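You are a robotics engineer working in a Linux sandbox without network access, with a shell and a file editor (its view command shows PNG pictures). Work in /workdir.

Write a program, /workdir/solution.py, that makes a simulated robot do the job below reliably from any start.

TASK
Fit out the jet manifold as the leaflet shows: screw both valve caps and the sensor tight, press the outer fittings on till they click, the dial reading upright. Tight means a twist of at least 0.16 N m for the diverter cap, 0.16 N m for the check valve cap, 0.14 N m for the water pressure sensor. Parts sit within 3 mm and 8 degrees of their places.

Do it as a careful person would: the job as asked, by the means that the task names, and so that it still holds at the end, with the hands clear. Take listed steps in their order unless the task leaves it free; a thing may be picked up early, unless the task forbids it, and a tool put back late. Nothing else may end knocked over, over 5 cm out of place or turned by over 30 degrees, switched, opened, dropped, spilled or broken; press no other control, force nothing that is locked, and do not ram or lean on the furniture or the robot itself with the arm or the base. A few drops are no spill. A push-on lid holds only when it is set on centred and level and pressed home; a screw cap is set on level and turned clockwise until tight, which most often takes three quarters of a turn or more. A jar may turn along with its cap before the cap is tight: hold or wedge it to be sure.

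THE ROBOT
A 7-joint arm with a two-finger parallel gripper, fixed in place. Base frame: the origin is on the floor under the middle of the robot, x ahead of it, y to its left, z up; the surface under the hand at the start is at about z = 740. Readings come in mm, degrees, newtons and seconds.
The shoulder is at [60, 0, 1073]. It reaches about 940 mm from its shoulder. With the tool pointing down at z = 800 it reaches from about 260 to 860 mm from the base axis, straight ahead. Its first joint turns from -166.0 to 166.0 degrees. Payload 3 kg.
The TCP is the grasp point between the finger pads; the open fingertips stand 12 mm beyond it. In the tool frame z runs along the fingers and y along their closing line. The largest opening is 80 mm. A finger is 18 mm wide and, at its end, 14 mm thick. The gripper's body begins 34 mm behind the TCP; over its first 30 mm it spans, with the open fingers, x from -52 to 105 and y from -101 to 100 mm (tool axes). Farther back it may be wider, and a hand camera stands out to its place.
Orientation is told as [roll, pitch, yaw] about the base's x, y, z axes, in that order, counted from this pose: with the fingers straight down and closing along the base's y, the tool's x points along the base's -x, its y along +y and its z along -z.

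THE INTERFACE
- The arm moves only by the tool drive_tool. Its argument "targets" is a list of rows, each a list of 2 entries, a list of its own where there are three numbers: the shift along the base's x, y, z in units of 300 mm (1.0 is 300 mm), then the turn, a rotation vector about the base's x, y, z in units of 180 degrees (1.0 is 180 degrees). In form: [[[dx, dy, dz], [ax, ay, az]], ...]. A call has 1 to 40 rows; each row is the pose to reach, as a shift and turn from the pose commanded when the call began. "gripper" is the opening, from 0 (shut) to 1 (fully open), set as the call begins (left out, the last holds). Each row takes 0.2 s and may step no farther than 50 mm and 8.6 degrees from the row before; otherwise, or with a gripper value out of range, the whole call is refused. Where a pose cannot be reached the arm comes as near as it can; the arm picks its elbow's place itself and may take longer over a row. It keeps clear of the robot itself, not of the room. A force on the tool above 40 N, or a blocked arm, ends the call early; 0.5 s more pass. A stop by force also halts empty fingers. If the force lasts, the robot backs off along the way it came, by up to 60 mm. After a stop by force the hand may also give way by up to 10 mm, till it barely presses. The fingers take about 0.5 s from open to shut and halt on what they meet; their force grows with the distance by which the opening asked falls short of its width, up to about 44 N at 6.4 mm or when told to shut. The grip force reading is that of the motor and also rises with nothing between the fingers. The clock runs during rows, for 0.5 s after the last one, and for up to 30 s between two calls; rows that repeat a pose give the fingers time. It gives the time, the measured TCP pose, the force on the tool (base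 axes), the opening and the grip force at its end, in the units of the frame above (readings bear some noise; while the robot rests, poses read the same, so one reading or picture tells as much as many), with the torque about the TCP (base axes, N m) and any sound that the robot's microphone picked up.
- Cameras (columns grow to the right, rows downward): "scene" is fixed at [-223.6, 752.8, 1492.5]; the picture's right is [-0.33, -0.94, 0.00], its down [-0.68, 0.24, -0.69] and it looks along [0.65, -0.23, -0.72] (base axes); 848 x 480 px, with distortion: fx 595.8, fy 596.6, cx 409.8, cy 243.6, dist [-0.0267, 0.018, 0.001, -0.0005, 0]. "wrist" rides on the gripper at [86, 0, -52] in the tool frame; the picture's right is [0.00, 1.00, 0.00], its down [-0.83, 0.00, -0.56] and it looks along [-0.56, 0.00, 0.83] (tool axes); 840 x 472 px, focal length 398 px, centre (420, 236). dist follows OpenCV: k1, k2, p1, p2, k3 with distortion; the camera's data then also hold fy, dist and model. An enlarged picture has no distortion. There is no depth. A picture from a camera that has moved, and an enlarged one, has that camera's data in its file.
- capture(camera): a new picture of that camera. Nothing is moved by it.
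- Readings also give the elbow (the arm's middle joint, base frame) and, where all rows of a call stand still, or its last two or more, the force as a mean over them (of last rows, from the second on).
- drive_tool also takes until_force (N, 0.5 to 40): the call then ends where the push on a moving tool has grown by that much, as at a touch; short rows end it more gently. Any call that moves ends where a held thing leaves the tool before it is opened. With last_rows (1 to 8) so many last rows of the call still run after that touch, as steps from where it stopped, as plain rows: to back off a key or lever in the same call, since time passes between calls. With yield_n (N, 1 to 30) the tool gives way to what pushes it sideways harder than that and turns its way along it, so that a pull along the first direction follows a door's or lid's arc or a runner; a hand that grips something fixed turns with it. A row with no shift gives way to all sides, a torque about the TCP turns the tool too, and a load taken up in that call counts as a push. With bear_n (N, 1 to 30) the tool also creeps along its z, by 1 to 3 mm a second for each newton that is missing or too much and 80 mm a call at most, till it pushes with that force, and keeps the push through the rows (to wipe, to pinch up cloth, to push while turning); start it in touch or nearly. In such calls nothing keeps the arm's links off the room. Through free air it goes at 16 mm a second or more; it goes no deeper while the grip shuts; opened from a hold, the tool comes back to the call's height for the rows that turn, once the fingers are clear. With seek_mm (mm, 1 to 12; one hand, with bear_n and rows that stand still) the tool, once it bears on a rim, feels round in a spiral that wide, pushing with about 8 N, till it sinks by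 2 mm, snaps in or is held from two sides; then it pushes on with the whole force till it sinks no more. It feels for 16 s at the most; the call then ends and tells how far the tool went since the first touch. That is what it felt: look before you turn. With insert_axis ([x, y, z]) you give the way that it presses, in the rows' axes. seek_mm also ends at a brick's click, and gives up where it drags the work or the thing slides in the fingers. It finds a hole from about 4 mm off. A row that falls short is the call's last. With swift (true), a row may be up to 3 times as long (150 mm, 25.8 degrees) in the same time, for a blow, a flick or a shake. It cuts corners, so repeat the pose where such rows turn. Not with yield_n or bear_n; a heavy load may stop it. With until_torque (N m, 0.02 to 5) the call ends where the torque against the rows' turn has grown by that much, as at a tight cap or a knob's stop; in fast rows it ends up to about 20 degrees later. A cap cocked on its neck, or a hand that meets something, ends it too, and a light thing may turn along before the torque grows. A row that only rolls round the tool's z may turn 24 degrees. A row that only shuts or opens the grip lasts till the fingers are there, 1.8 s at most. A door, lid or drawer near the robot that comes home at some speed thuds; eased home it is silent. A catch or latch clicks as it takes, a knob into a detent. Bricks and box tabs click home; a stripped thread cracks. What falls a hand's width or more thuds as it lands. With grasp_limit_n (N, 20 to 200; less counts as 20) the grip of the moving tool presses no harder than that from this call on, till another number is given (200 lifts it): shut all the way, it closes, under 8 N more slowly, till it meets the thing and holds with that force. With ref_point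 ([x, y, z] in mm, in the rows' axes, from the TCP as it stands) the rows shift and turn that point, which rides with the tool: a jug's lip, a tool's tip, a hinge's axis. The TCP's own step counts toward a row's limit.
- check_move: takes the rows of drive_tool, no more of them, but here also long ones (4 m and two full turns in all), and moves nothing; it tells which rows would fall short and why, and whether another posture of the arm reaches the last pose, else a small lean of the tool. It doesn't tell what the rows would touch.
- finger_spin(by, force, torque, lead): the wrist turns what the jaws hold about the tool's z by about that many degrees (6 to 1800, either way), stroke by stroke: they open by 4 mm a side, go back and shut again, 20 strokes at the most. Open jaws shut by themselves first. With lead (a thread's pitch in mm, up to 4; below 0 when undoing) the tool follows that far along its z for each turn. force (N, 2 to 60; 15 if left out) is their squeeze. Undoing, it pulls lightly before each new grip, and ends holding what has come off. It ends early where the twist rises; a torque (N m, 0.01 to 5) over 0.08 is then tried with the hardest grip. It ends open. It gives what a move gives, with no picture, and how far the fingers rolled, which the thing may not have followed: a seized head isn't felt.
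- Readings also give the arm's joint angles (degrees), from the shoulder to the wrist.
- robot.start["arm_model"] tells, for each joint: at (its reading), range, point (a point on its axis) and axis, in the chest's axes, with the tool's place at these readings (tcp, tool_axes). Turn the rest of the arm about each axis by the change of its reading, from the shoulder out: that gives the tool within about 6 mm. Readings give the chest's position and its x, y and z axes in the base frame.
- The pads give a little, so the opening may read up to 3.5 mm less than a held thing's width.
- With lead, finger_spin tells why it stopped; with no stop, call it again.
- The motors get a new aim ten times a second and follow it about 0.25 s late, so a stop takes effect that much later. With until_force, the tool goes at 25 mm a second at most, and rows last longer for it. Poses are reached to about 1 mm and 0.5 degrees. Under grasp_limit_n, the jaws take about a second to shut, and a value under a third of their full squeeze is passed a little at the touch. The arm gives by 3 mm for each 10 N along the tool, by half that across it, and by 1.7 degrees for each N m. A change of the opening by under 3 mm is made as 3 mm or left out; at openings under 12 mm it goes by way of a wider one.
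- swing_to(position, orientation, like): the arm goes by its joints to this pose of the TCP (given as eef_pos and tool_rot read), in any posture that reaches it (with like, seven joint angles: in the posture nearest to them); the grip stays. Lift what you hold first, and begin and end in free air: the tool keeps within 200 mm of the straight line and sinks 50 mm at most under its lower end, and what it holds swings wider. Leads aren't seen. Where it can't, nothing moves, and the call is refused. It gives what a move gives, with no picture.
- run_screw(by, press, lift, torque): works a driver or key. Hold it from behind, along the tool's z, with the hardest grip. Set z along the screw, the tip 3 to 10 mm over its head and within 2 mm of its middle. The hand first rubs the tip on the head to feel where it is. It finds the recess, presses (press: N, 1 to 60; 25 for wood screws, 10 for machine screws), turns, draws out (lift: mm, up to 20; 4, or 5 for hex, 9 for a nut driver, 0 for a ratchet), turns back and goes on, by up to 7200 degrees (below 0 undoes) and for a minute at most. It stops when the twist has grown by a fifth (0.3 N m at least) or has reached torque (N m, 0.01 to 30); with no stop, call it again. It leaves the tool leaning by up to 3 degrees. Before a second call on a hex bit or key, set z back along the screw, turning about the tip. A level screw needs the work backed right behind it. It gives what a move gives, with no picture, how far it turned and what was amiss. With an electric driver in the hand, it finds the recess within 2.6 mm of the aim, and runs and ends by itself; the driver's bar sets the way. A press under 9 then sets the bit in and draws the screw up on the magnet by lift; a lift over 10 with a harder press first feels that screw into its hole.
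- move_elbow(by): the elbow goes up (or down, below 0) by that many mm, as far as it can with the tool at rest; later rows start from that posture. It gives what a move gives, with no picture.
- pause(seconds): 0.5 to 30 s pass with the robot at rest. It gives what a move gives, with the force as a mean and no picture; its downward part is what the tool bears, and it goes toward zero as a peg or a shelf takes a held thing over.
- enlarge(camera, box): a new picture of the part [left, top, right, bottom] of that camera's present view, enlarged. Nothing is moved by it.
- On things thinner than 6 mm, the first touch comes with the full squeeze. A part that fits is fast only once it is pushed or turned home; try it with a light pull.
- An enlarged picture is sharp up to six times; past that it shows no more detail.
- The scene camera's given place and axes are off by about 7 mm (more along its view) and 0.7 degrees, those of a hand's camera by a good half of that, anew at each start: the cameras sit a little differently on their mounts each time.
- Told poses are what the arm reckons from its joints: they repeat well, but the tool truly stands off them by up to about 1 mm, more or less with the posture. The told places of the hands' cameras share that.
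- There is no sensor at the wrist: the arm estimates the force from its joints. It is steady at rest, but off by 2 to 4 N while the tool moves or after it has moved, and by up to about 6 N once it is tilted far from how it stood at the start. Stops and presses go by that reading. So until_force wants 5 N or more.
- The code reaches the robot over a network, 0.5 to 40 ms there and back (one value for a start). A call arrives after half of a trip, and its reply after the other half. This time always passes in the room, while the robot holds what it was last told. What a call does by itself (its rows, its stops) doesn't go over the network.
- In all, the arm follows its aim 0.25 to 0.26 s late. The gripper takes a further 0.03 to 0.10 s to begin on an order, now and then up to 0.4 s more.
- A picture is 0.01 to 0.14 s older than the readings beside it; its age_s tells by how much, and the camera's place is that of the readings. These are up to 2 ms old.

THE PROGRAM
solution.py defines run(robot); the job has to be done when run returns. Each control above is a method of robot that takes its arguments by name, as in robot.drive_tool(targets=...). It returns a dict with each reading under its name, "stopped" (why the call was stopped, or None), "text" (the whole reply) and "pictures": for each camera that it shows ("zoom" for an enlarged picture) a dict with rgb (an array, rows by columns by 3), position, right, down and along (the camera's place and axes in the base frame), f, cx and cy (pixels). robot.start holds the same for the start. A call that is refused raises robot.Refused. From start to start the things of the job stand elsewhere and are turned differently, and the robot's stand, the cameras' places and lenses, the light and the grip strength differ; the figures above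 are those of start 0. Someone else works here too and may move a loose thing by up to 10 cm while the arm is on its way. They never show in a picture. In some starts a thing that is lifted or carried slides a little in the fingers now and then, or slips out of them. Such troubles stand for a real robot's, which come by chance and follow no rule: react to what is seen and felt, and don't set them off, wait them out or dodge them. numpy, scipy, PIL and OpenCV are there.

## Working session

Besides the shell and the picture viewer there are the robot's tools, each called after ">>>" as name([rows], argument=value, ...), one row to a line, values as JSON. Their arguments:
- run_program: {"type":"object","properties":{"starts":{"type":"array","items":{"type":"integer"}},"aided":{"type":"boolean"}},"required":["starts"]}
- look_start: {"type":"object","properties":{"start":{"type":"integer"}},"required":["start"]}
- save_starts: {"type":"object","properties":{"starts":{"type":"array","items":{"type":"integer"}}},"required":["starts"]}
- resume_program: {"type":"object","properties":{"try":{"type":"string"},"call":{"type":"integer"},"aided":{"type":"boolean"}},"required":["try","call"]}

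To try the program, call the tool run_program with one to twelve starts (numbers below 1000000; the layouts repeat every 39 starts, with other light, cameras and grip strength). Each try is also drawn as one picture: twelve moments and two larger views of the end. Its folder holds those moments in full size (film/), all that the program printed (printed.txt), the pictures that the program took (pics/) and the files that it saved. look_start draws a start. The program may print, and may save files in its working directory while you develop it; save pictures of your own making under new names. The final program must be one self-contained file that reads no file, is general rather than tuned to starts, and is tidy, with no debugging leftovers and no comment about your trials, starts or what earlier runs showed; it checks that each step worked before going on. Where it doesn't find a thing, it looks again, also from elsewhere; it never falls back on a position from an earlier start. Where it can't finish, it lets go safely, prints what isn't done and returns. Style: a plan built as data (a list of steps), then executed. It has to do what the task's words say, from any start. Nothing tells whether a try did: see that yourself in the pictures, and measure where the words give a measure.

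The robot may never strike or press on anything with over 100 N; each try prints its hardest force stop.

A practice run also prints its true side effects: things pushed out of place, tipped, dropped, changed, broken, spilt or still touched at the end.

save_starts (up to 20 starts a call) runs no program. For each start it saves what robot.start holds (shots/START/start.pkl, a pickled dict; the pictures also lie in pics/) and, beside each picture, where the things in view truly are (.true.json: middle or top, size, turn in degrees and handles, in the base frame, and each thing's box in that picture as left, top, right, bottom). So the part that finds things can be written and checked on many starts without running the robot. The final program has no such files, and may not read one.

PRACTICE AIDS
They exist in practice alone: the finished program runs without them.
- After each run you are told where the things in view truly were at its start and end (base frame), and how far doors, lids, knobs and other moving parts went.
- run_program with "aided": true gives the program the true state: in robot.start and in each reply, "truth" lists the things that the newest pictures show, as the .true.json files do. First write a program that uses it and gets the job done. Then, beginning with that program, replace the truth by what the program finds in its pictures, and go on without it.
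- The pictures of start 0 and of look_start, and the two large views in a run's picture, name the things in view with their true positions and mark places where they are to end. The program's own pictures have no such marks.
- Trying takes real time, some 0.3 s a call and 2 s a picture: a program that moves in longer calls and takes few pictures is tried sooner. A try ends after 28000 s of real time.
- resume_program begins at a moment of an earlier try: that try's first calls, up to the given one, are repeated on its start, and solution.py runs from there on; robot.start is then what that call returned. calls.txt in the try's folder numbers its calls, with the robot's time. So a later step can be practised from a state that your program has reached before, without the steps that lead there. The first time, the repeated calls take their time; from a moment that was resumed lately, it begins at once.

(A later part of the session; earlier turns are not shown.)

```bash
cd /workdir; ls; ls src tmp dev runs | head -120; wc -l src/*.py
```

```text
dev
pics
runs
shots
solution.py
src
start0
tmp
dev:
base0.py
e1.py
e2.py
e3.py
e4.py
exp_arm.py
exp_m.py
head0.py
kin.py
log.py
s1.py

runs:
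003_start0
004_start5
005_start5
006_start5
007_start5
008_start14
009_start14
010_start14
011_start14
012_start1
012_start2
012_start3
012_start4
013_start14
014_start14
015_start14
016_start0
016_start28
017_start0
017_start11
017_start20
017_start5
018_start1
018_start16
018_start24
018_start25
018_start28
018_start3
018_start35
018_start38
018_start8
018_start9
019_start14
020_start14
020_start22
020_start8

src:
a_head.py
b_things.py
c_body.py
d_picture.py
e_planner.py
f_locate.py
g_arm.py
h_eyes.py
i_find.py
k_fitter.py

tmp:
L00.png
L01.png
L02.png
L03.png
L04.png
L05.png
L06.png
L07.png
L08.png
L09.png
L10.png
L11.png
L12.png
L13.png
L14.png
L15.png
L16.png
L17.png
L18.png
L19.png
L20.png
L21.png
L22.png
L23.png
L24.png
L25.png
L26.png
L27.png
L28.png
L29.png
L30.png
L31.png
L32.png
L33.png
L34.png
L35.png
L36.png
L37.png
L38.png
L39.png
L40.png
L41.png
L42.png
L43.png
L44.png
L45.png
L46.png
L47.png
L48.png
L49.png
L50.png
L51.png
L52.png
L53.png
L54.png
L55.png
   95 src/a_head.py
  178 src/b_things.py
  139 src/c_body.py
  118 src/d_picture.py
  144 src/e_planner.py
  129 src/f_locate.py
   94 src/g_arm.py
   50 src/h_eyes.py
  255 src/i_find.py
  316 src/k_fitter.py
 1518 total
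```

```bash
cd /workdir; cat src/k_fitter.py; cat dev/log.py; cat tmp/mk.sh
```

```text
# ---------------------------------------------------------------- doing the job

HOVER = 12          # how far above its entry a part is checked before it goes in
THREAD = 6          # how far above its home a screwed part rests before it is turned


class Fitter:
    """Knows where the parts are, and carries out steps."""

    def __init__(self, robot):
        self.arm = Arm(robot)
        self.planner = Planner(self.arm)
        self.eyes = Eyes(self.arm, self.planner)
        self.leaflet = leaflet(85, 150, width=560)      # wherever it may be, till it is seen
        self.parts, self.held, self.grasp = [], None, None

    # what is known

    def others(self, *but):
        return [*self.leaflet, *(s for part in self.parts if part not in but for s in part.solids)]

    def heights(self, *but):
        return Heights([STAND, *self.others(*but)])

    def evidence(self, pictures, part):
        return Evidence(pictures, part.kind, part.middle,
                        [*MANIFOLD, *FURNITURE, *self.others(part)])

    def loose(self):
        return [part for part in self.parts if not part.fitted]

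    # looking

    def survey(self, views):
        heights = self.heights()
        return [self.eyes.look(*view, heights) for view in views]

    def find_all(self):
        """Find the manifold, the leaflet and the parts."""
        self.arm.frame, _ = sight_manifold(self.eyes.scene)
        pictures = self.survey(SURVEY[:1])
        self.arm.frame, _ = sight_manifold(pictures[0])
        pictures += self.survey(SURVEY[1:] + CLOSE_VIEWS)
        self.arm.frame, self.eyes.mount, misfit = calibrate(pictures, self.arm.frame)
        pictures = [self.eyes.place(picture) for picture in pictures]
        place, _ = sight_leaflet([pictures[k] for k in (0, 1, 4, 5, 6)])
        self.leaflet = leaflet(*place)
        self.take_stock(pictures)

    def take_stock(self, pictures):
        """Find anew all the parts that are not yet fitted."""
        self.parts = [part for part in self.parts if part.fitted]
        wanted = [step.kind for step in PLAN[len(self.parts):]]
        self.parts += find_parts(pictures, wanted, [*MANIFOLD, *FURNITURE, *self.others()])

    def look_closely(self, part):
        """Make a loose part's pose exact by a picture from where the hand is."""
        picture = self.eyes.shoot()
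        evidence = self.evidence([picture], part)
        frame, plain = evidence.sharpen(evidence.slide(part.pose, 2, 2))
        self.note("look", part, frame, plain, evidence.fit(frame))
        if plain < .25 or evidence.fit(frame) < .1:
            raise Mishap(f"the {part.kind.name} is not where it was")
        part.pose = frame
        return picture

    def note(self, *args):
        pass

    # taking and putting down

    def take(self, part, plan):
        """Pick a part up as plan(hand) says, and tell the move."""
        move = plan(None)
        for _ in range(3):
            if move is None:
                break
            before = part.pose
            self.arm.grip(move.opening)
            self.arm.travel(move.pick @ pose(-Z * LOOK_BACK), move.pick_joints, self.heights())
            picture = self.look_closely(part)
            pick = part.pose @ inverse(before) @ move.pick
            if gap(pick, move.pick) < 5 and np.isfinite(
                    self.heights(part).risk(pick[None], move.opening)[0]):
                self.shut(part, pick, move.width, picture)
                return move
            move = plan(self.arm.tool)
        raise Mishap(f"found no way to take the {part.kind.name}")

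    def shut(self, part, pick, width, picture):
        """Reach for a part, see just how it lies between the fingers, and shut them."""
        self.arm.go(pick @ pose(-Z * 35))
        self.arm.go(pick, step=5, until_force=10)
        evidence = self.evidence([picture, self.eyes.shoot()], part)
        turns = 3 * lies(part.pose)
        part.pose, plain = evidence.trace(part.pose, np.diag([1, 1, 1, turns, turns, turns]))
        self.note("reach", part, part.pose, plain, evidence.fit(part.pose))
        if part.kind.mark:
            frame, plain = evidence.spin(part.pose)
            self.note("spin", part, frame, plain, 0)
            part.pose = frame if plain > .12 else part.pose
        self.held, self.grasp = part, shut_on(part, self.arm.tool[None])[0]
        self.arm.load = carry(inverse(self.grasp), part.kind.corners[::3])
        self.arm.grip(0)
        self.note("shut", part, part.pose, self.arm.width, width)
        if abs(self.arm.width + 1.3 - width) > 4:
            raise Mishap(f"the fingers missed the {part.kind.name}")

    def bring(self, goal, joints, rise):
        """Carry the held part to above a goal, and see how it is held there."""
        part, width = self.held, self.arm.width
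        self.arm.go(raised(self.arm.target, 20), step=10)
        self.arm.travel(raised(goal @ self.grasp, rise), joints, self.heights(part))
        picture = self.eyes.shoot()
        tool = self.arm.tool
        part.pose = tool @ inverse(self.grasp)
        evidence = self.evidence([picture], part)
        motions = np.diag([1, .3, 1, .5, 3, .5]) @ np.kron(np.eye(2), tool[:3, :3].T)
        frame, plain = evidence.trace(part.pose, motions)
        self.note("hover", part, frame, plain, evidence.fit(frame))
        if self.arm.width < width - 3:
            raise Mishap(f"the {part.kind.name} slipped out")

    def foot(self):
        return (self.arm.tool @ inverse(self.grasp))[2, 3]

    def let_go(self):
        """Take the load off the hand, open it and rise clear."""
        part = self.held
        part.pose = self.arm.tool @ inverse(self.grasp)
        self.arm.drive(self.arm.tool)
        self.arm.grip(self.arm.width + 8.5)
        self.held, self.arm.load = None, self.arm.load[:0]
        self.arm.go(raised(self.arm.target, 45), step=15)

    def free_spots(self, part):
        """Places on the table with much room round them, the best first."""
        heights = self.heights(part)
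        room = cv2.distanceTransform(np.uint8(heights.maps[0] < 20), cv2.DIST_L2, 3)
        spots = grid(range(-100, 400, 10), range(-340, -100, 10))
        columns, rows = np.int32(spots - heights.CORNER).T
        reach = np.linalg.norm(spots - inverse(self.arm.frame)[:2, 3], axis=1)
        merit = np.minimum(room[rows, columns], 125) - np.maximum(abs(reach - 530) - 50, 0) / 2
        merit -= np.linalg.norm(spots - part.middle[:2], axis=1) / 25
        return spots[cheapest(-merit, spots / 80)[:3]]

    def staging(self, part, hand=None):
        """The best move that leaves a part with room round it, upright where that can be done."""
        kind, heights = part.kind, self.heights(part)
        spins = pose(rot=about(Z, range(0, 360, 30)))
        for skew in (False, True):
            holds = self.planner.picks(part, heights, skew, hand)
            if holds is None or not skew and holds.cost.min() > 6:
                continue
            for spot in self.free_spots(part):
                rests = [(resting(kind, *spot, heading, lean), min(lean, 90) / 15 + lean // 120 * 4)
                         for lean in {0, *kind.rests} if lean_of(part.pose) + 20 > lean
                         for heading in range(0, 360, 30 if lean % 180 else 360)]
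                goals = np.concatenate([frame @ spins for frame, _ in rests])
                prices = np.repeat([price for _, price in rests], len(spins))
                if move := self.planner.move(holds, goals, prices, 30, heights):
                    return move
        return None

    def shift(self, part):
        """Move a part to a free spot; first the one that is most in the way, if need be."""
        if self.staging(part) is None:
            near = [other for other in self.loose()
                    if 0 < np.linalg.norm(other.middle - part.middle) < 160]
            near.sort(key=lambda other: np.linalg.norm(other.middle - part.middle) + 200 * (
                self.planner.picks(part, self.heights(part, other), True) is None))
            part = next((other for other in near if self.staging(other)), part)
        move = self.take(part, lambda hand: self.staging(part, hand))
        self.bring(move.goal, move.place_joints, 30)
        self.arm.go(raised(move.goal @ self.grasp, 6))
        self.arm.drive(raised(move.goal @ self.grasp, -3), step=1.5, until_force=5)
        self.note("down", part, self.arm.tool @ inverse(self.grasp), self.foot() - move.goal[2, 3], 0)
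        self.let_go()
        part.pose = rested(part.kind, part.pose)

    # fitting

    def seating(self, step, part, hand=None):
        """The best move that brings a part to its place, or None."""
        heights = self.heights(part)
        drops = {"set": (0, 2.5, 5, 8), "screw": (THREAD,), "press": (0,)}[step.how]
        spins, drops = grid(range(0, 360, 15), drops).T
        prices = (drops - drops.min()) / 2.5
        if step.kind.folds:
            prices += (spins % (360 / step.kind.folds) > 0) * (np.inf if step.kind is GAUGE else 4)
        holds = self.planner.picks(part, heights, False, hand)
        return holds and self.planner.move(holds, raised(pose(step.place, about(Z, spins)), drops),
                                           prices, step.entry - step.place[2] + HOVER, heights)

    def choose(self, step):
        """A part for a step that can be brought straight to its place, shifted first if need be."""
        for limit in (9, 12, 30, 30, 30):
            parts = [part for part in self.loose() if part.kind is step.kind]
            if not parts:
                raise Mishap(f"the {step.kind.name} is not to be seen")
            costs = [move.cost if (move := self.seating(step, part)) else np.inf for part in parts]
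            self.note("choose", step.kind.name, np.round(costs, 1))
            if min(costs) < limit:
                return parts[np.argmin(costs)]
            self.shift(parts[np.argmin(costs)])
        raise Mishap(f"found no way to bring the {step.kind.name} to its place")

    def put_in(self, step):
        """Take a part and lower it into its place."""
        part = self.choose(step)
        move = self.take(part, lambda hand: self.seating(step, part, hand))
        self.bring(move.goal, move.place_joints, step.entry - step.place[2] + HOVER)
        goal = move.goal @ self.grasp
        self.arm.go(raised(goal, step.entry + 4 - move.goal[2, 3]))
        self.rest = self.arm.force
        self.note("entry", part, self.arm.tool @ inverse(self.grasp), 0, 0)
        self.arm.drive(raised(goal, -1.5), step=2.5, until_force=7)
        self.note("touch", part, self.arm.tool @ inverse(self.grasp), self.foot(), move.goal[2, 3])
        if step.how == "press":
            self.press(goal)
        elif self.foot() > move.goal[2, 3] + 3:
            raise Mishap(f"the {step.kind.name} did not go in")
        self.let_go()
        return part

    def press(self, goal):
        """Push the held part down, a little at a time, till it clicks."""
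        self.arm.heard = ""
        depth = self.arm.tool[2, 3] - goal[2, 3]
        while "snap" not in self.arm.heard:
            depth -= 3
            if not self.arm.drive(raised(goal, depth), step=1.5) or (
                    self.arm.force - self.rest)[2] > 32 or depth < -14:
                raise Mishap(f"the {self.held.kind.name} did not click")
            self.note("push", round(depth, 1), round(self.foot(), 1), (self.arm.force - self.rest).round())

    def screw(self, step, part):
        """Turn a part that rests on its thread clockwise, stroke by stroke, till it is tight."""
        height, radius = step.kind.grips[0]
        heights, opening = self.heights(part), 2 * radius + 12
        angles = np.arange(0, 360, 10)
        tools = pose(np.add(step.place, Z * (height + PAD)), about(Z, angles) @ DOWN)
        joints, cost = self.planner.strokes(tools, raised(tools, 45), heights)
        cost += heights.risk(tools, opening + 3)
        options = []
        for first, count in grid(range(36), range(3, 10)).astype(int):
            some = (first - np.arange(count + 1)) % 36
            if np.ptp(joints[some, 6]) < 120:
                options.append((cost[some].max() + 20 / count, first, count * 10))
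        _, first, stroke = min(options)
        self.note("stroke", first * 10, stroke, round(_, 1))
        self.arm.grip(opening)
        self.arm.travel(raised(tools[first], 45), joints[first], self.heights())
        for turned in range(0, 1500, stroke):
            start = raised(tools[first], max(THREAD - turned / 120, 0))
            self.arm.go(start, **({} if turned else dict(step=5, until_force=10)))
            reply = self.arm.robot.finger_spin(by=int(stroke), force=15, torque=1.6 * step.twist, lead=3)
            self.arm.note(reply)
            self.arm.aim = self.arm.measured
            self.note("spun", part, reply)
            if "rose to the torque" in reply["text"]:
                break
        else:
            raise Mishap(f"the {step.kind.name} did not get tight")
        self.arm.go(raised(self.arm.target, 45), step=15)

    def inspect(self, step, part):
        """Look at a part in its place; tell how high above its home it is."""
        picture = self.eyes.look(part.middle, 90 if step.place[1] <= 0 else 270, 56, 160, self.heights())
        self.note("inspect", part, picture)

    def fit(self, step):
        part = self.put_in(step)
        if step.how == "screw":
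            self.screw(step, part)
        part.pose = pose(step.place, about(Z, heading_of(part.pose[:3, 0])))
        self.inspect(step, part)
        part.fitted = True

    def recover(self):
        """Let go of what is held, and see anew where everything is."""
        if self.held:
            self.let_go()
        self.arm.go(raised(self.arm.tool, 50))
        self.arm.grip(80)
        self.take_stock(self.survey(SURVEY))

    def clear_ahead(self):
        """Shift the parts that those fitted before them would hem in."""
        for part in self.loose():
            turn_at = max(k for k, step in enumerate(PLAN) if step.kind is part.kind)
            fitted = [s for step in PLAN[:turn_at] for s in moved(step.kind.solids, pose(step.place))]
            holds = self.planner.picks(part, Heights([STAND, *self.leaflet, *fitted]), False)
            if holds is None or holds.cost.min() > 6:
                self.shift(part)


def run(robot, fitter=None):
    fitter = fitter or Fitter(robot)
    fitter.find_all()
    try:
        fitter.clear_ahead()
    except Mishap as mishap:
        fitter.note("MISHAP", mishap)
        fitter.recover()
    for step in PLAN:
        for _ in range(3):
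            try:
                fitter.fit(step)
                break
            except Mishap as mishap:
                fitter.note("MISHAP", mishap)
                fitter.recover()
        else:
            print("not done:", step.kind.name)
            return
import pickle, time, re, traceback
KINDS={s.kind.name:s.kind for s in PLAN}
LOG=open('log.txt','w')
class Tap:
    def __init__(s,robot): s.r=robot; s.start=robot.start; s.Refused=robot.Refused; s.truth=robot.start.get('truth',[]); s.time=0; s.n=0; s.pics=0; s.seen={}; s.fitter=None
    def __getattr__(s,name):
        def call(**k):
            o=getattr(s.r,name)(**k); s.n+=1; s.time=o.get('time',s.time); s.pics+=name=='capture'
            if o.get('truth'): s.truth=o['truth']
            if o.get('heard') or (o.get('stopped') and 'until_force' not in k): say(s,'  !',name,o.get('heard'),o.get('stopped'))
            return o
        return call
def say(tap,*a): print(f'{tap.n} {tap.time:.0f}s p{tap.pics}',*a,file=LOG,flush=True)
def f1(v): return '('+' '.join(f'{x:.1f}' for x in v)+')'
class Logged(Fitter):
    def true(s,part,frame):
        T=s.arm.robot.truth; T=T.get('things',[]) if isinstance(T,dict) else T
        c=carry(frame,[Z*part.kind.length/2])[0]; L=[(carry(inverse(s.arm.frame),[t['centre']])[0],t) for t in T if t['name']==part.kind.name and 'centre' in t]
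        if not L: return 'unseen'
        p,t=min(L,key=lambda x:np.linalg.norm(x[0]-c)); R=s.arm.tool[:3,:3]
        out=f"err{f1((p-c)@R)} tilt {t['tilt']}/{lean_of(frame):.0f}"
        if part.kind.folds and t['tilt']<20: out+=f" spin {wrap(t['yaw']-heading_of((s.arm.frame@frame)[:3,0]),360/part.kind.folds):.0f}"
        return out
    def note(s,what,*a):
        tap=s.arm.robot
        if what=='spun': return say(tap,what,s.true(a[0],a[0].pose),f'z {s.arm.tool[2,3]:.1f}',re.sub(r'\s+',' ',' '.join(l for l in a[1]['text'].split('\n') if not re.match(r'(time|eef|tool_rot|wrist_f|ft_|grip_|joint|elbow|chest|truth)',l)))[:200])
        if what=='inspect': return say(tap,what,a[0].kind.name,s.true(a[0],a[0].pose))
        if a and isinstance(a[0],Part):
            part,frame=a[:2]; R=s.arm.tool[:3,:3]; d=(Part(part.kind,frame).middle-part.middle)@R; w=turn_of(frame[:3,:3]@part.pose[:3,:3].T)@R
            return say(tap,what,part.kind.name[-8:],f'at{f1(Part(part.kind,frame).middle)} hand {180-lean_of(s.arm.tool):.0f} moved{f1(d)}{f1(w)}',s.true(part,frame),*[f'{x:.2f}' for x in a[2:]])
        say(tap,what,*a)
real_run=run
def run(robot):
    tap=Tap(robot); fitter=Logged(tap); t=time.process_time()
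    try: real_run(tap,fitter)
    except Exception: print(traceback.format_exc()[-700:]); say(tap,traceback.format_exc())
    print('fitted',sum(p.fitted for p in fitter.parts),'cpu',round(time.process_time()-t))
#!/bin/bash
cd /workdir; for f in src/[a-x]_*.py "$@"; do cat $f; echo; echo; done > solution.py; python3 -c "import ast;ast.parse(open('solution.py').read())"
```

```bash
cd /workdir; cat src/a_head.py src/b_things.py src/c_body.py
```

```text
"""Fit out the jet manifold.

The manifold is found in the pictures and gives the frame that all else is told in: origin on
the table under the diverter valve, x along the pipe, y towards the leaflet, z up; mm and
degrees. Poses are 4 x 4 matrices. A part's own frame has its foot at the origin and z along
its axis. PLAN lists the steps; Fitter carries them out.
"""
import math
from collections import namedtuple
from dataclasses import dataclass
from functools import cached_property

import cv2
import numpy as np
from scipy.ndimage import gaussian_filter1d
from scipy.optimize import least_squares
from scipy.spatial.transform import Rotation

cv2.setNumThreads(1)


# ---------------------------------------------------------------- geometry

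X, Y, Z = np.eye(3)
DOWN = np.diag([-1., 1., -1.])


def unit(v):
    return v / np.linalg.norm(v, axis=-1, keepdims=True)


def wrap(angle, period=360):
    return (angle + period / 2) % period - period / 2


def turn(vector):
    return Rotation.from_rotvec(vector, degrees=True).as_matrix()


def turn_of(rot):
    return Rotation.from_matrix(rot).as_rotvec(degrees=True)


def about(axis, angles):
    return turn(np.multiply.outer(np.asarray(angles, float), axis))


def pose(place=(0, 0, 0), rot=np.eye(3)):
    """One pose, or an array of them where place or rot are arrays."""
    place = np.asarray(place, float)
    out = np.zeros(np.broadcast_shapes(place.shape[:-1], rot.shape[:-2]) + (4, 4))
    out[..., :3, :3], out[..., :3, 3], out[..., 3, 3] = rot, place, 1
    return out


def inverse(frame):
    return np.linalg.inv(frame)


def carry(frame, points):
    """Points (n, 3) of a frame, or of each of many frames, told in the outer frame."""
    return np.asarray(points) @ frame[..., :3, :3].swapaxes(-1, -2) + frame[..., None, :3, 3]


def raised(frame, by):
    return pose(np.multiply.outer(np.asarray(by, float), Z)) @ frame


def gap(one, other):
    """How far two poses lie apart, a degree counting as a millimetre."""
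    return max(np.linalg.norm((one - other)[:3, 3]),
               np.linalg.norm(turn_of(one[:3, :3] @ other[:3, :3].T)))


def grid(*axes):
    return np.stack(np.meshgrid(*axes, indexing="ij"), -1).reshape(-1, len(axes)).astype(float)


def circle(radius, height, count=24):
    angles = np.linspace(0, 2 * np.pi, count, endpoint=False)
    return np.c_[radius * np.cos(angles), radius * np.sin(angles), np.full(count, height)]


def lean_of(frame):
    return np.degrees(np.arccos(np.clip(frame[..., 2, 2], -1, 1)))


def lies(frame):
    return 20 < lean_of(frame) < 160


def heading_of(vector):
    return np.degrees(np.arctan2(vector[..., 1], vector[..., 0]))


# ---------------------------------------------------------------- the things

Solid = namedtuple("Solid", "corners colour")


def drum(low, high, radius, colour, top=None):
    return Solid(np.vstack([circle(radius, low), circle(top or radius, high)]), colour)


def block(xs, ys, zs, colour):
    return Solid(grid(xs, ys, zs), colour)


def moved(solids, frame):
    return [Solid(carry(frame, s.corners), s.colour) for s in solids]


def post(x, y, *drums):
    return moved(drums, pose([x, y, 0]))


# What shows how a part is turned: points on it and off it, and the channel where they differ.
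Mark = namedtuple("Mark", "on off channel")
CROSS_HOLE = Mark(*(np.c_[x, np.sqrt(20.5 ** 2 - x ** 2), z + 20]
                    for x, z, _ in (circle(10.8, 0).T, circle(13.2, 0).T)), 2)
NOTCH = Mark(grid((17.5, 18.3), (-1.5, 0, 1.5), [22]), grid((12, 13), (-1.5, 0, 1.5), [22]), 1)
NEEDLE = Mark(np.linspace((-3.5, -3.5, 40), (-10, -10, 40), 10), circle(18, 40, 10), 0)


@dataclass(frozen=True, eq=False)
class Kind:
    name: str
    solids: tuple
    grips: tuple            # (height, radius) where the pads may hold it, the usual one first
    rests: tuple            # leans at which it rests on a level top, the usual one first
    folds: int = 0          # how often its outline repeats round its axis; 0 where it is round
    mark: Mark = None

    @cached_property
    def corners(self):
        return np.vstack([s.corners for s in self.solids])

    @cached_property
    def skin(self):
        """Points all over its sides."""
        rings = [np.split(s.corners, 2) for s in self.solids]
        return np.vstack([ring for low, high in rings
                          for ring in np.linspace(low, high, int((high - low)[0, 2]) // 2 + 2)])

    @cached_property
    def length(self):
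        return self.corners[:, 2].max()

    @cached_property
    def reach(self):
        return np.linalg.norm(self.corners - self.heart, axis=1).max()

    @cached_property
    def levels(self):
        return np.array([s.corners[:, 2].mean() for s in self.solids])

    @cached_property
    def heart(self):
        """The point on its axis that is the middle of its bulk."""
        bulks = [np.prod(np.ptp(s.corners, axis=0)) for s in self.solids]
        return Z * np.average(self.levels, weights=bulks)

    def radius(self, heights):
        """How thick it is at these heights."""
        radii = np.full(np.shape(heights), -1.)
        for (low, _, start), (high, _, end) in (s.corners[[0, -24]] for s in self.solids):
            radii = np.maximum(radii, np.interp(heights, (start, end), (low, high), -1, -1))
        return radii


GATE = Kind("diverter gate", (
    drum(0, 40, 20.5, "grey"), drum(40, 65, 5, "grey"), drum(65, 77, 4, "grey")),
    ((60.5, 5), (30, 20.5)), (0, 90), 2, CROSS_HOLE)
GLAND = Kind("stem gland", (
    drum(0, 6, 20.3, None), drum(6, 9, 20, "yellow"), drum(9, 22, 9, "yellow")),
    ((17.5, 9),), (0, 125))
DIVERTER_CAP = Kind("diverter cap", (drum(0, 16, 30, "black"),), ((10, 30),), (0,))
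HANDWHEEL = Kind("valve handwheel", (
    drum(0, 12.5, 10, "sky"), drum(12.5, 22, 18, "sky"), drum(22, 24, 18, "sky", 16)),
    ((16, 17.8),), (0, 180, 55), 8, NOTCH)
POPPET = Kind("check valve poppet", (
    drum(0, 2, 14.5, "black"), drum(2, 6, 14.5, "green"), drum(6, 46, 6, "green")),
    ((40, 6),), (0, 102))
SPRING = Kind("coil spring", (drum(0, 38, 10.3, "wire"),), ((32, 10.3),), (0, 90))
CHECK_CAP = Kind("check valve cap", (drum(0, 26, 24, "grey"), drum(26, 30, 24, "grey", 20)),
                 ((20, 24),), (0, 90, 180))
BARB = Kind("hose barb", (
    drum(0, 13, 9.5, "orange"), drum(13, 21.5, 12.2, "orange"), drum(21.5, 27.5, 7.3, "orange"),
    drum(27.5, 44, 8.2, "orange"), drum(44, 52, 8.6, "orange", 7)), ((37, 8.6),), (96, 0), 6)
STOPPER = Kind("blanking stopper", (
    drum(0, 13, 9.5, "black"), drum(13, 21, 12.2, "black"), drum(21, 36, 11, "black")),
    ((33, 11),), (90, 0), 6)
GAUGE = Kind("pressure gauge", (
    drum(0, 14, 5.5, "brass"), drum(14, 22, 8, "brass"), drum(22, 39, 21, "chrome"),
    drum(39, 40, 19.5, "white")), ((34, 21),), (0, 90, 55, 180), 1, NEEDLE)
SENSOR = Kind("water pressure sensor", (
    drum(0, 10, 5.4, "brass"), drum(10, 17, 8.5, "brass"), drum(17, 42, 15, "cream"),
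    drum(42, 50, 9, None)), ((31, 15),), (90, 0))
DRAIN_CAP = Kind("drain cap", (drum(0, 17, 9.5, "red"), drum(17, 19, 9.5, "red", 7.5)),
                 ((13, 9.5),), (0, 90, 180))

ALONG_X = pose([0, 0, 38], about(Y, 90))
PORTS = (108, 142, 176, 210)
GAUGE_SOCKET, SENSOR_SOCKET, NIPPLE = (125, 52), (159, -50), (210, -50)
PLATE = block((-53, 229), (-71, 71), (0, 8), "navy")
PIPE = (
    *moved([drum(-50, -39, 25, "grey"), drum(-39, -20, 24, "white"), drum(20, 50, 24, "white"),
            *(drum(x, x + 37.5, 24, "white") for x in np.arange(81, 200, 37.5))], ALONG_X),
    *post(0, 0, drum(8, 72, 26, "white")), *post(64, 0, drum(8, 72, 20, "white")),
    *(s for x in PORTS for s in post(x, 0, drum(58, 72, 14, "white"))))
MANIFOLD = (
    *PIPE, *post(*GAUGE_SOCKET, drum(8, 46, 11, "white"), drum(46, 60, 11, "brass")),
    *post(*SENSOR_SOCKET, drum(8, 46, 11, "white"), drum(46, 56, 11, "brass")),
    *post(*NIPPLE, drum(8, 46, 11, "white"), drum(46, 60, 5.3, "brass")),
    *(block((x - 8, x + 8), (y * .4, y), (28, 45), "white")
      for x, y in (GAUGE_SOCKET, SENSOR_SOCKET, NIPPLE)))
TABLE = block((-190, 990), (-413, 375), (0, 0), "table")
LABEL = block((42, 133), (-69, -59), (8, 8.5), None)
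STAND = block((96, 221), (98, 146), (0, 17), "wood")


def leaflet(x, y, heading=0, width=425):
    """A leaflet that leans back from its foot, whose middle is at x, y."""
    return moved([block((-width / 2, width / 2), (z * .68, 230), (0, z + 6), None)
                  for z in range(0, 272, 6)], pose([x, y, 0], about(Z, heading)))


FURNITURE = (
    block((-500, -211), (-264, 450), (0, 161), None),       # the bench
    block((-500, -340), (-80, 240), (0, 400), None),        # its grinder
    block((-500, 700), (375, 450), (0, 900), None),         # the wall
    *leaflet(690, 160, 0, 500),                             # the next job's leaflet
    block((453, 583), (-52, 85), (0, 50), None),            # the next job's jig and parts
    *post(435, 14, drum(0, 42, 20, None)),
    *(s for x, y in grid((480, 556), (-20, 45)) for s in post(x, y, drum(0, 132, 6, None))),
    *post(433.5, -120, drum(0, 64, 13, None)), *post(494, -130, drum(0, 23, 16, None)),
    block((525, 700), (-200, 170), (0, 40), None))

# A step: the part, its place (x, y, height of its foot when home), the height of its foot where
# it starts to go in, how it is made fast and the twist that it needs.
Step = namedtuple("Step", "kind place entry how twist", defaults=(0,))
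PLAN = (
    Step(GATE, (0, 0, 20), 72, "set"),
    Step(GLAND, (0, 0, 60), 97, "set"),
    Step(DIVERTER_CAP, (0, 0, 60), 97, "screw", twist=.16),
    Step(HANDWHEEL, (0, 0, 84), 97, "press"),
    Step(POPPET, (64, 0, 38), 72, "set"),
    Step(SPRING, (64, 0, 44), 84, "set"),
    Step(CHECK_CAP, (64, 0, 60), 84, "screw", twist=.16),
    Step(BARB, (PORTS[0], 0, 58), 72, "press"),
    Step(BARB, (PORTS[1], 0, 58), 72, "press"),
    Step(STOPPER, (PORTS[2], 0, 58), 72, "press"),
    Step(BARB, (PORTS[3], 0, 58), 72, "press"),
    Step(GAUGE, (*GAUGE_SOCKET, 46), 60, "press"),
    Step(SENSOR, (*SENSOR_SOCKET, 46), 56, "screw", twist=.14),
    Step(DRAIN_CAP, (*NIPPLE, 46), 60, "press"))


@dataclass(eq=False)
class Part:
    kind: Kind
    pose: np.ndarray
    fitted: bool = False

    @property
    def solids(self):
        return moved(self.kind.solids, self.pose)

    @property
    def middle(self):
        return carry(self.pose, [self.kind.heart])[0]


# ---------------------------------------------------------------- the robot's body and the room

PAD = 6         # how far beyond the TCP the pads take a part
TIP = 12        # and how far the fingertips reach


def shell(xs, ys, zs, spacing=8):
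    """Points on the faces of a box."""
    points = grid(*(np.linspace(a, b, math.ceil((b - a) / spacing) + 1) for a, b in (xs, ys, zs)))
    return points[((points == points.min(0)) | (points == points.max(0))).any(1)]


FINGER = np.array([(x, y, z) for z in (TIP, 6, 0, -6, -12, -17, -23, -34) for x in (-9, 0, 9)
                   for y in np.linspace(0, np.interp(-z, (6, 23), (14, 26)), 4)])
PALM = np.vstack([
    shell((-19, 19), (-101, 101), (-50, -34), 10), shell((-28, 28), (-101, 101), (-100, -62), 19),
    shell((-52, -28), (-17, 17), (-82, -44), 12),
    shell((63, 93), (-14, 14), (-65, -35), 10), shell((93, 105), (-14, 14), (-75, -48), 14),
    circle(46, -100), circle(48, -130), shell((-32, 32), (-90, -45), (-140, -110), 22)])
BALL = np.vstack([[-Z], circle(.5, -.87, 8), circle(.87, -.5, 12), circle(1, 0, 12)])


def fingers(opening):
    finger = FINGER + Y * opening / 2
    return np.vstack([finger, finger * [1, -1, 1]])


class Kinematics:
    """The arm's joints as a product of turns, for many postures at once; in the base frame."""

    def __init__(self, start):
        model = start["arm_model"]
        chest = pose(start["chest position"], np.array(start["chest axes"], float).T)
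        self.home = np.array(model["at"], float)
        self.low, self.high = np.array(model["range"], float).T
        self.points = carry(chest, model["point"])
        self.axes = unit(np.array(model["axis"]) @ chest[:3, :3].T)
        self.tool = chest @ pose(model["tcp"], turn(turn_of(np.array(model["tool_axes"]).T)))

    def forward(self, joints):
        """Points on the joints, their axes and the tool's pose for postures (n, 7)."""
        link, points, axes = pose(np.zeros((len(joints), 3))), [], []
        for point, axis, angles in zip(self.points, self.axes, (joints - self.home).T):
            points.append(link[:, :3, :3] @ point + link[:, :3, 3])
            axes.append(link[:, :3, :3] @ axis)
            rot = about(axis, angles)
            link = link @ pose(point - rot @ point, rot)
        return np.stack(points, 1), np.stack(axes, 1), link @ self.tool

    def inverse(self, tools, seed=None):
        """Elbow-up postures for tool poses (n, 4, 4), and which of the poses they reach."""
        joints = np.tile([0., 30, 0, 110, 0, 45, 0], (len(tools), 1))
        joints[:, 0] = heading_of(tools[:, :3, 3] - self.points[0])
        joints[:, 6] = wrap(joints[:, 0] - heading_of(tools[:, :3, 1]) + 135) - 45
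        if seed is not None:
            joints[:] = seed
        spare = np.array([6, 6, 6, 3, 6, 8, 6])
        for k in range(40):
            points, axes, now = self.forward(joints)
            miss = np.hstack([(tools - now)[:, :3, 3] / 300, np.radians(turn_of(
                tools[:, :3, :3] @ now[:, :3, :3].swapaxes(1, 2)))])
            slope = np.concatenate([np.cross(axes, now[:, None, :3, 3] - points) / 300, axes], 2)
            solve = slope @ np.linalg.inv(slope.swapaxes(1, 2) @ slope + 1e-3 * np.eye(6))
            wish = np.radians(joints) * [0, 0, -.5, 0, -.25, 0, 0] * (k < 30)
            left = miss - np.einsum("nji,nj->ni", slope, wish)
            step = np.degrees(wish + np.einsum("nji,ni->nj", solve, left))
            step /= np.maximum(1, abs(step).max(1, keepdims=True) / 15)
            joints = np.clip(joints + step, self.low + spare, self.high - spare)
        return joints, np.linalg.norm(miss, axis=1) < 2e-3

    def links(self, joints):
        """Points on the undersides of wrist and forearm."""
        points, _, tool = self.forward(joints)
        elbow, wrist = points[:, 3], points[:, 4]
        balls = [(tool[:, :3, 3] - tool[:, :3, 2] * 200, 52), (wrist, 72),
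                 *((wrist + (elbow - wrist) * share, 65) for share in (.25, .5, .75))]
        return np.concatenate([centre[:, None] + BALL * radius for centre, radius in balls], 1)


class Heights:
    """How high all that stands in the room reaches, on a millimetre grid, with growing margins."""

    MARGINS = (1.5, 3, 6, 10, 16)
    CORNER, SIZE = np.array([-480, -560]), np.array([1160, 1000])

    def __init__(self, solids):
        slices = []
        for solid in (*MANIFOLD, *FURNITURE, *solids):
            heights = solid.corners[:, 2]
            levels = np.unique(heights.round(1))
            levels = levels[np.linspace(0, len(levels) - 1, 5).round().astype(int)]
            slices += [(top, solid.corners[heights >= low - .1, :2])
                       for low, top in zip(levels, levels[1:]) if top > low]
        slices.sort(key=lambda s: s[0])
        outlines = [cv2.convexHull(np.int32((s[1] - self.CORNER) * 16)) for s in slices]
        self.maps = np.full((len(self.MARGINS), *self.SIZE[::-1]), 15, np.int16)
        for tenths, margin in zip(self.maps, self.MARGINS):
            low, high = np.int32(PLATE.corners[[0, -1], :2] - self.CORNER + [[-margin], [margin]])
            tenths[low[1]:high[1] + 1, low[0]:high[0] + 1] = 95
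            for (top, _), outline in zip(slices, outlines):
                height = int((top + margin) * 10)
                cv2.fillConvexPoly(tenths, outline, height, cv2.LINE_8, 4)
                cv2.polylines(tenths, [outline], True, height, int(2 * margin - 1), cv2.LINE_8, 4)

    def room(self, points):
        """The widest margin that each set of points (n, m, 3) keeps; 0 where it has none."""
        cells = np.clip(np.rint(points[..., :2] - self.CORNER), 0, self.SIZE - 1).astype(np.int32)
        cells, tenths = cells[..., 1] * self.SIZE[0] + cells[..., 0], points[..., 2] * 10
        room, clear = np.zeros(len(points)), np.arange(len(points))
        for heights, margin in zip(self.maps, self.MARGINS):
            clear = clear[(tenths[clear] >= heights.ravel()[cells[clear]]).all(1)]
            room[clear] = margin
        return room

    def risk(self, tools, opening):
        """What it costs to put the hand at these poses; infinite where it would touch."""
        levels = (0, *self.MARGINS)
        risk = np.concatenate([
            np.interp(self.room(carry(some, fingers(opening))), levels, (1e3, 3, 1.2, .4, .1, 0))
            + np.interp(self.room(carry(some, PALM)), levels, (1e3, 1e3, 4, 1.5, .5, 0))
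            for some in np.array_split(tools, len(tools) // 300 + 1)])
        return np.where(risk < 1e3, risk, np.inf)


def rested(kind, frame):
    """A part's pose, raised or lowered till it touches the table, the plate or the stand."""
    points = carry(frame, kind.skin)
    floors = np.zeros(len(points))
    in_hole = (np.hypot(*kind.skin.T[:2]) < 6) & (lean_of(frame) < 20)
    for top, borne in ((PLATE, True), (STAND, ~in_hole)):
        low, high = top.corners[[0, -1]]
        floors[((points > low + 2) & (points < high - 2))[:, :2].all(1) & borne] = high[2]
    return raised(frame, (floors - points[:, 2]).max())


def resting(kind, x, y, heading, lean):
    """The pose of a part that rests with its middle over x, y and its top towards heading."""
    rot = about(Z, heading) @ about(Y, lean) @ about(Z, 90)
    return rested(kind, pose([x, y, 0] - rot @ kind.heart, rot))
```

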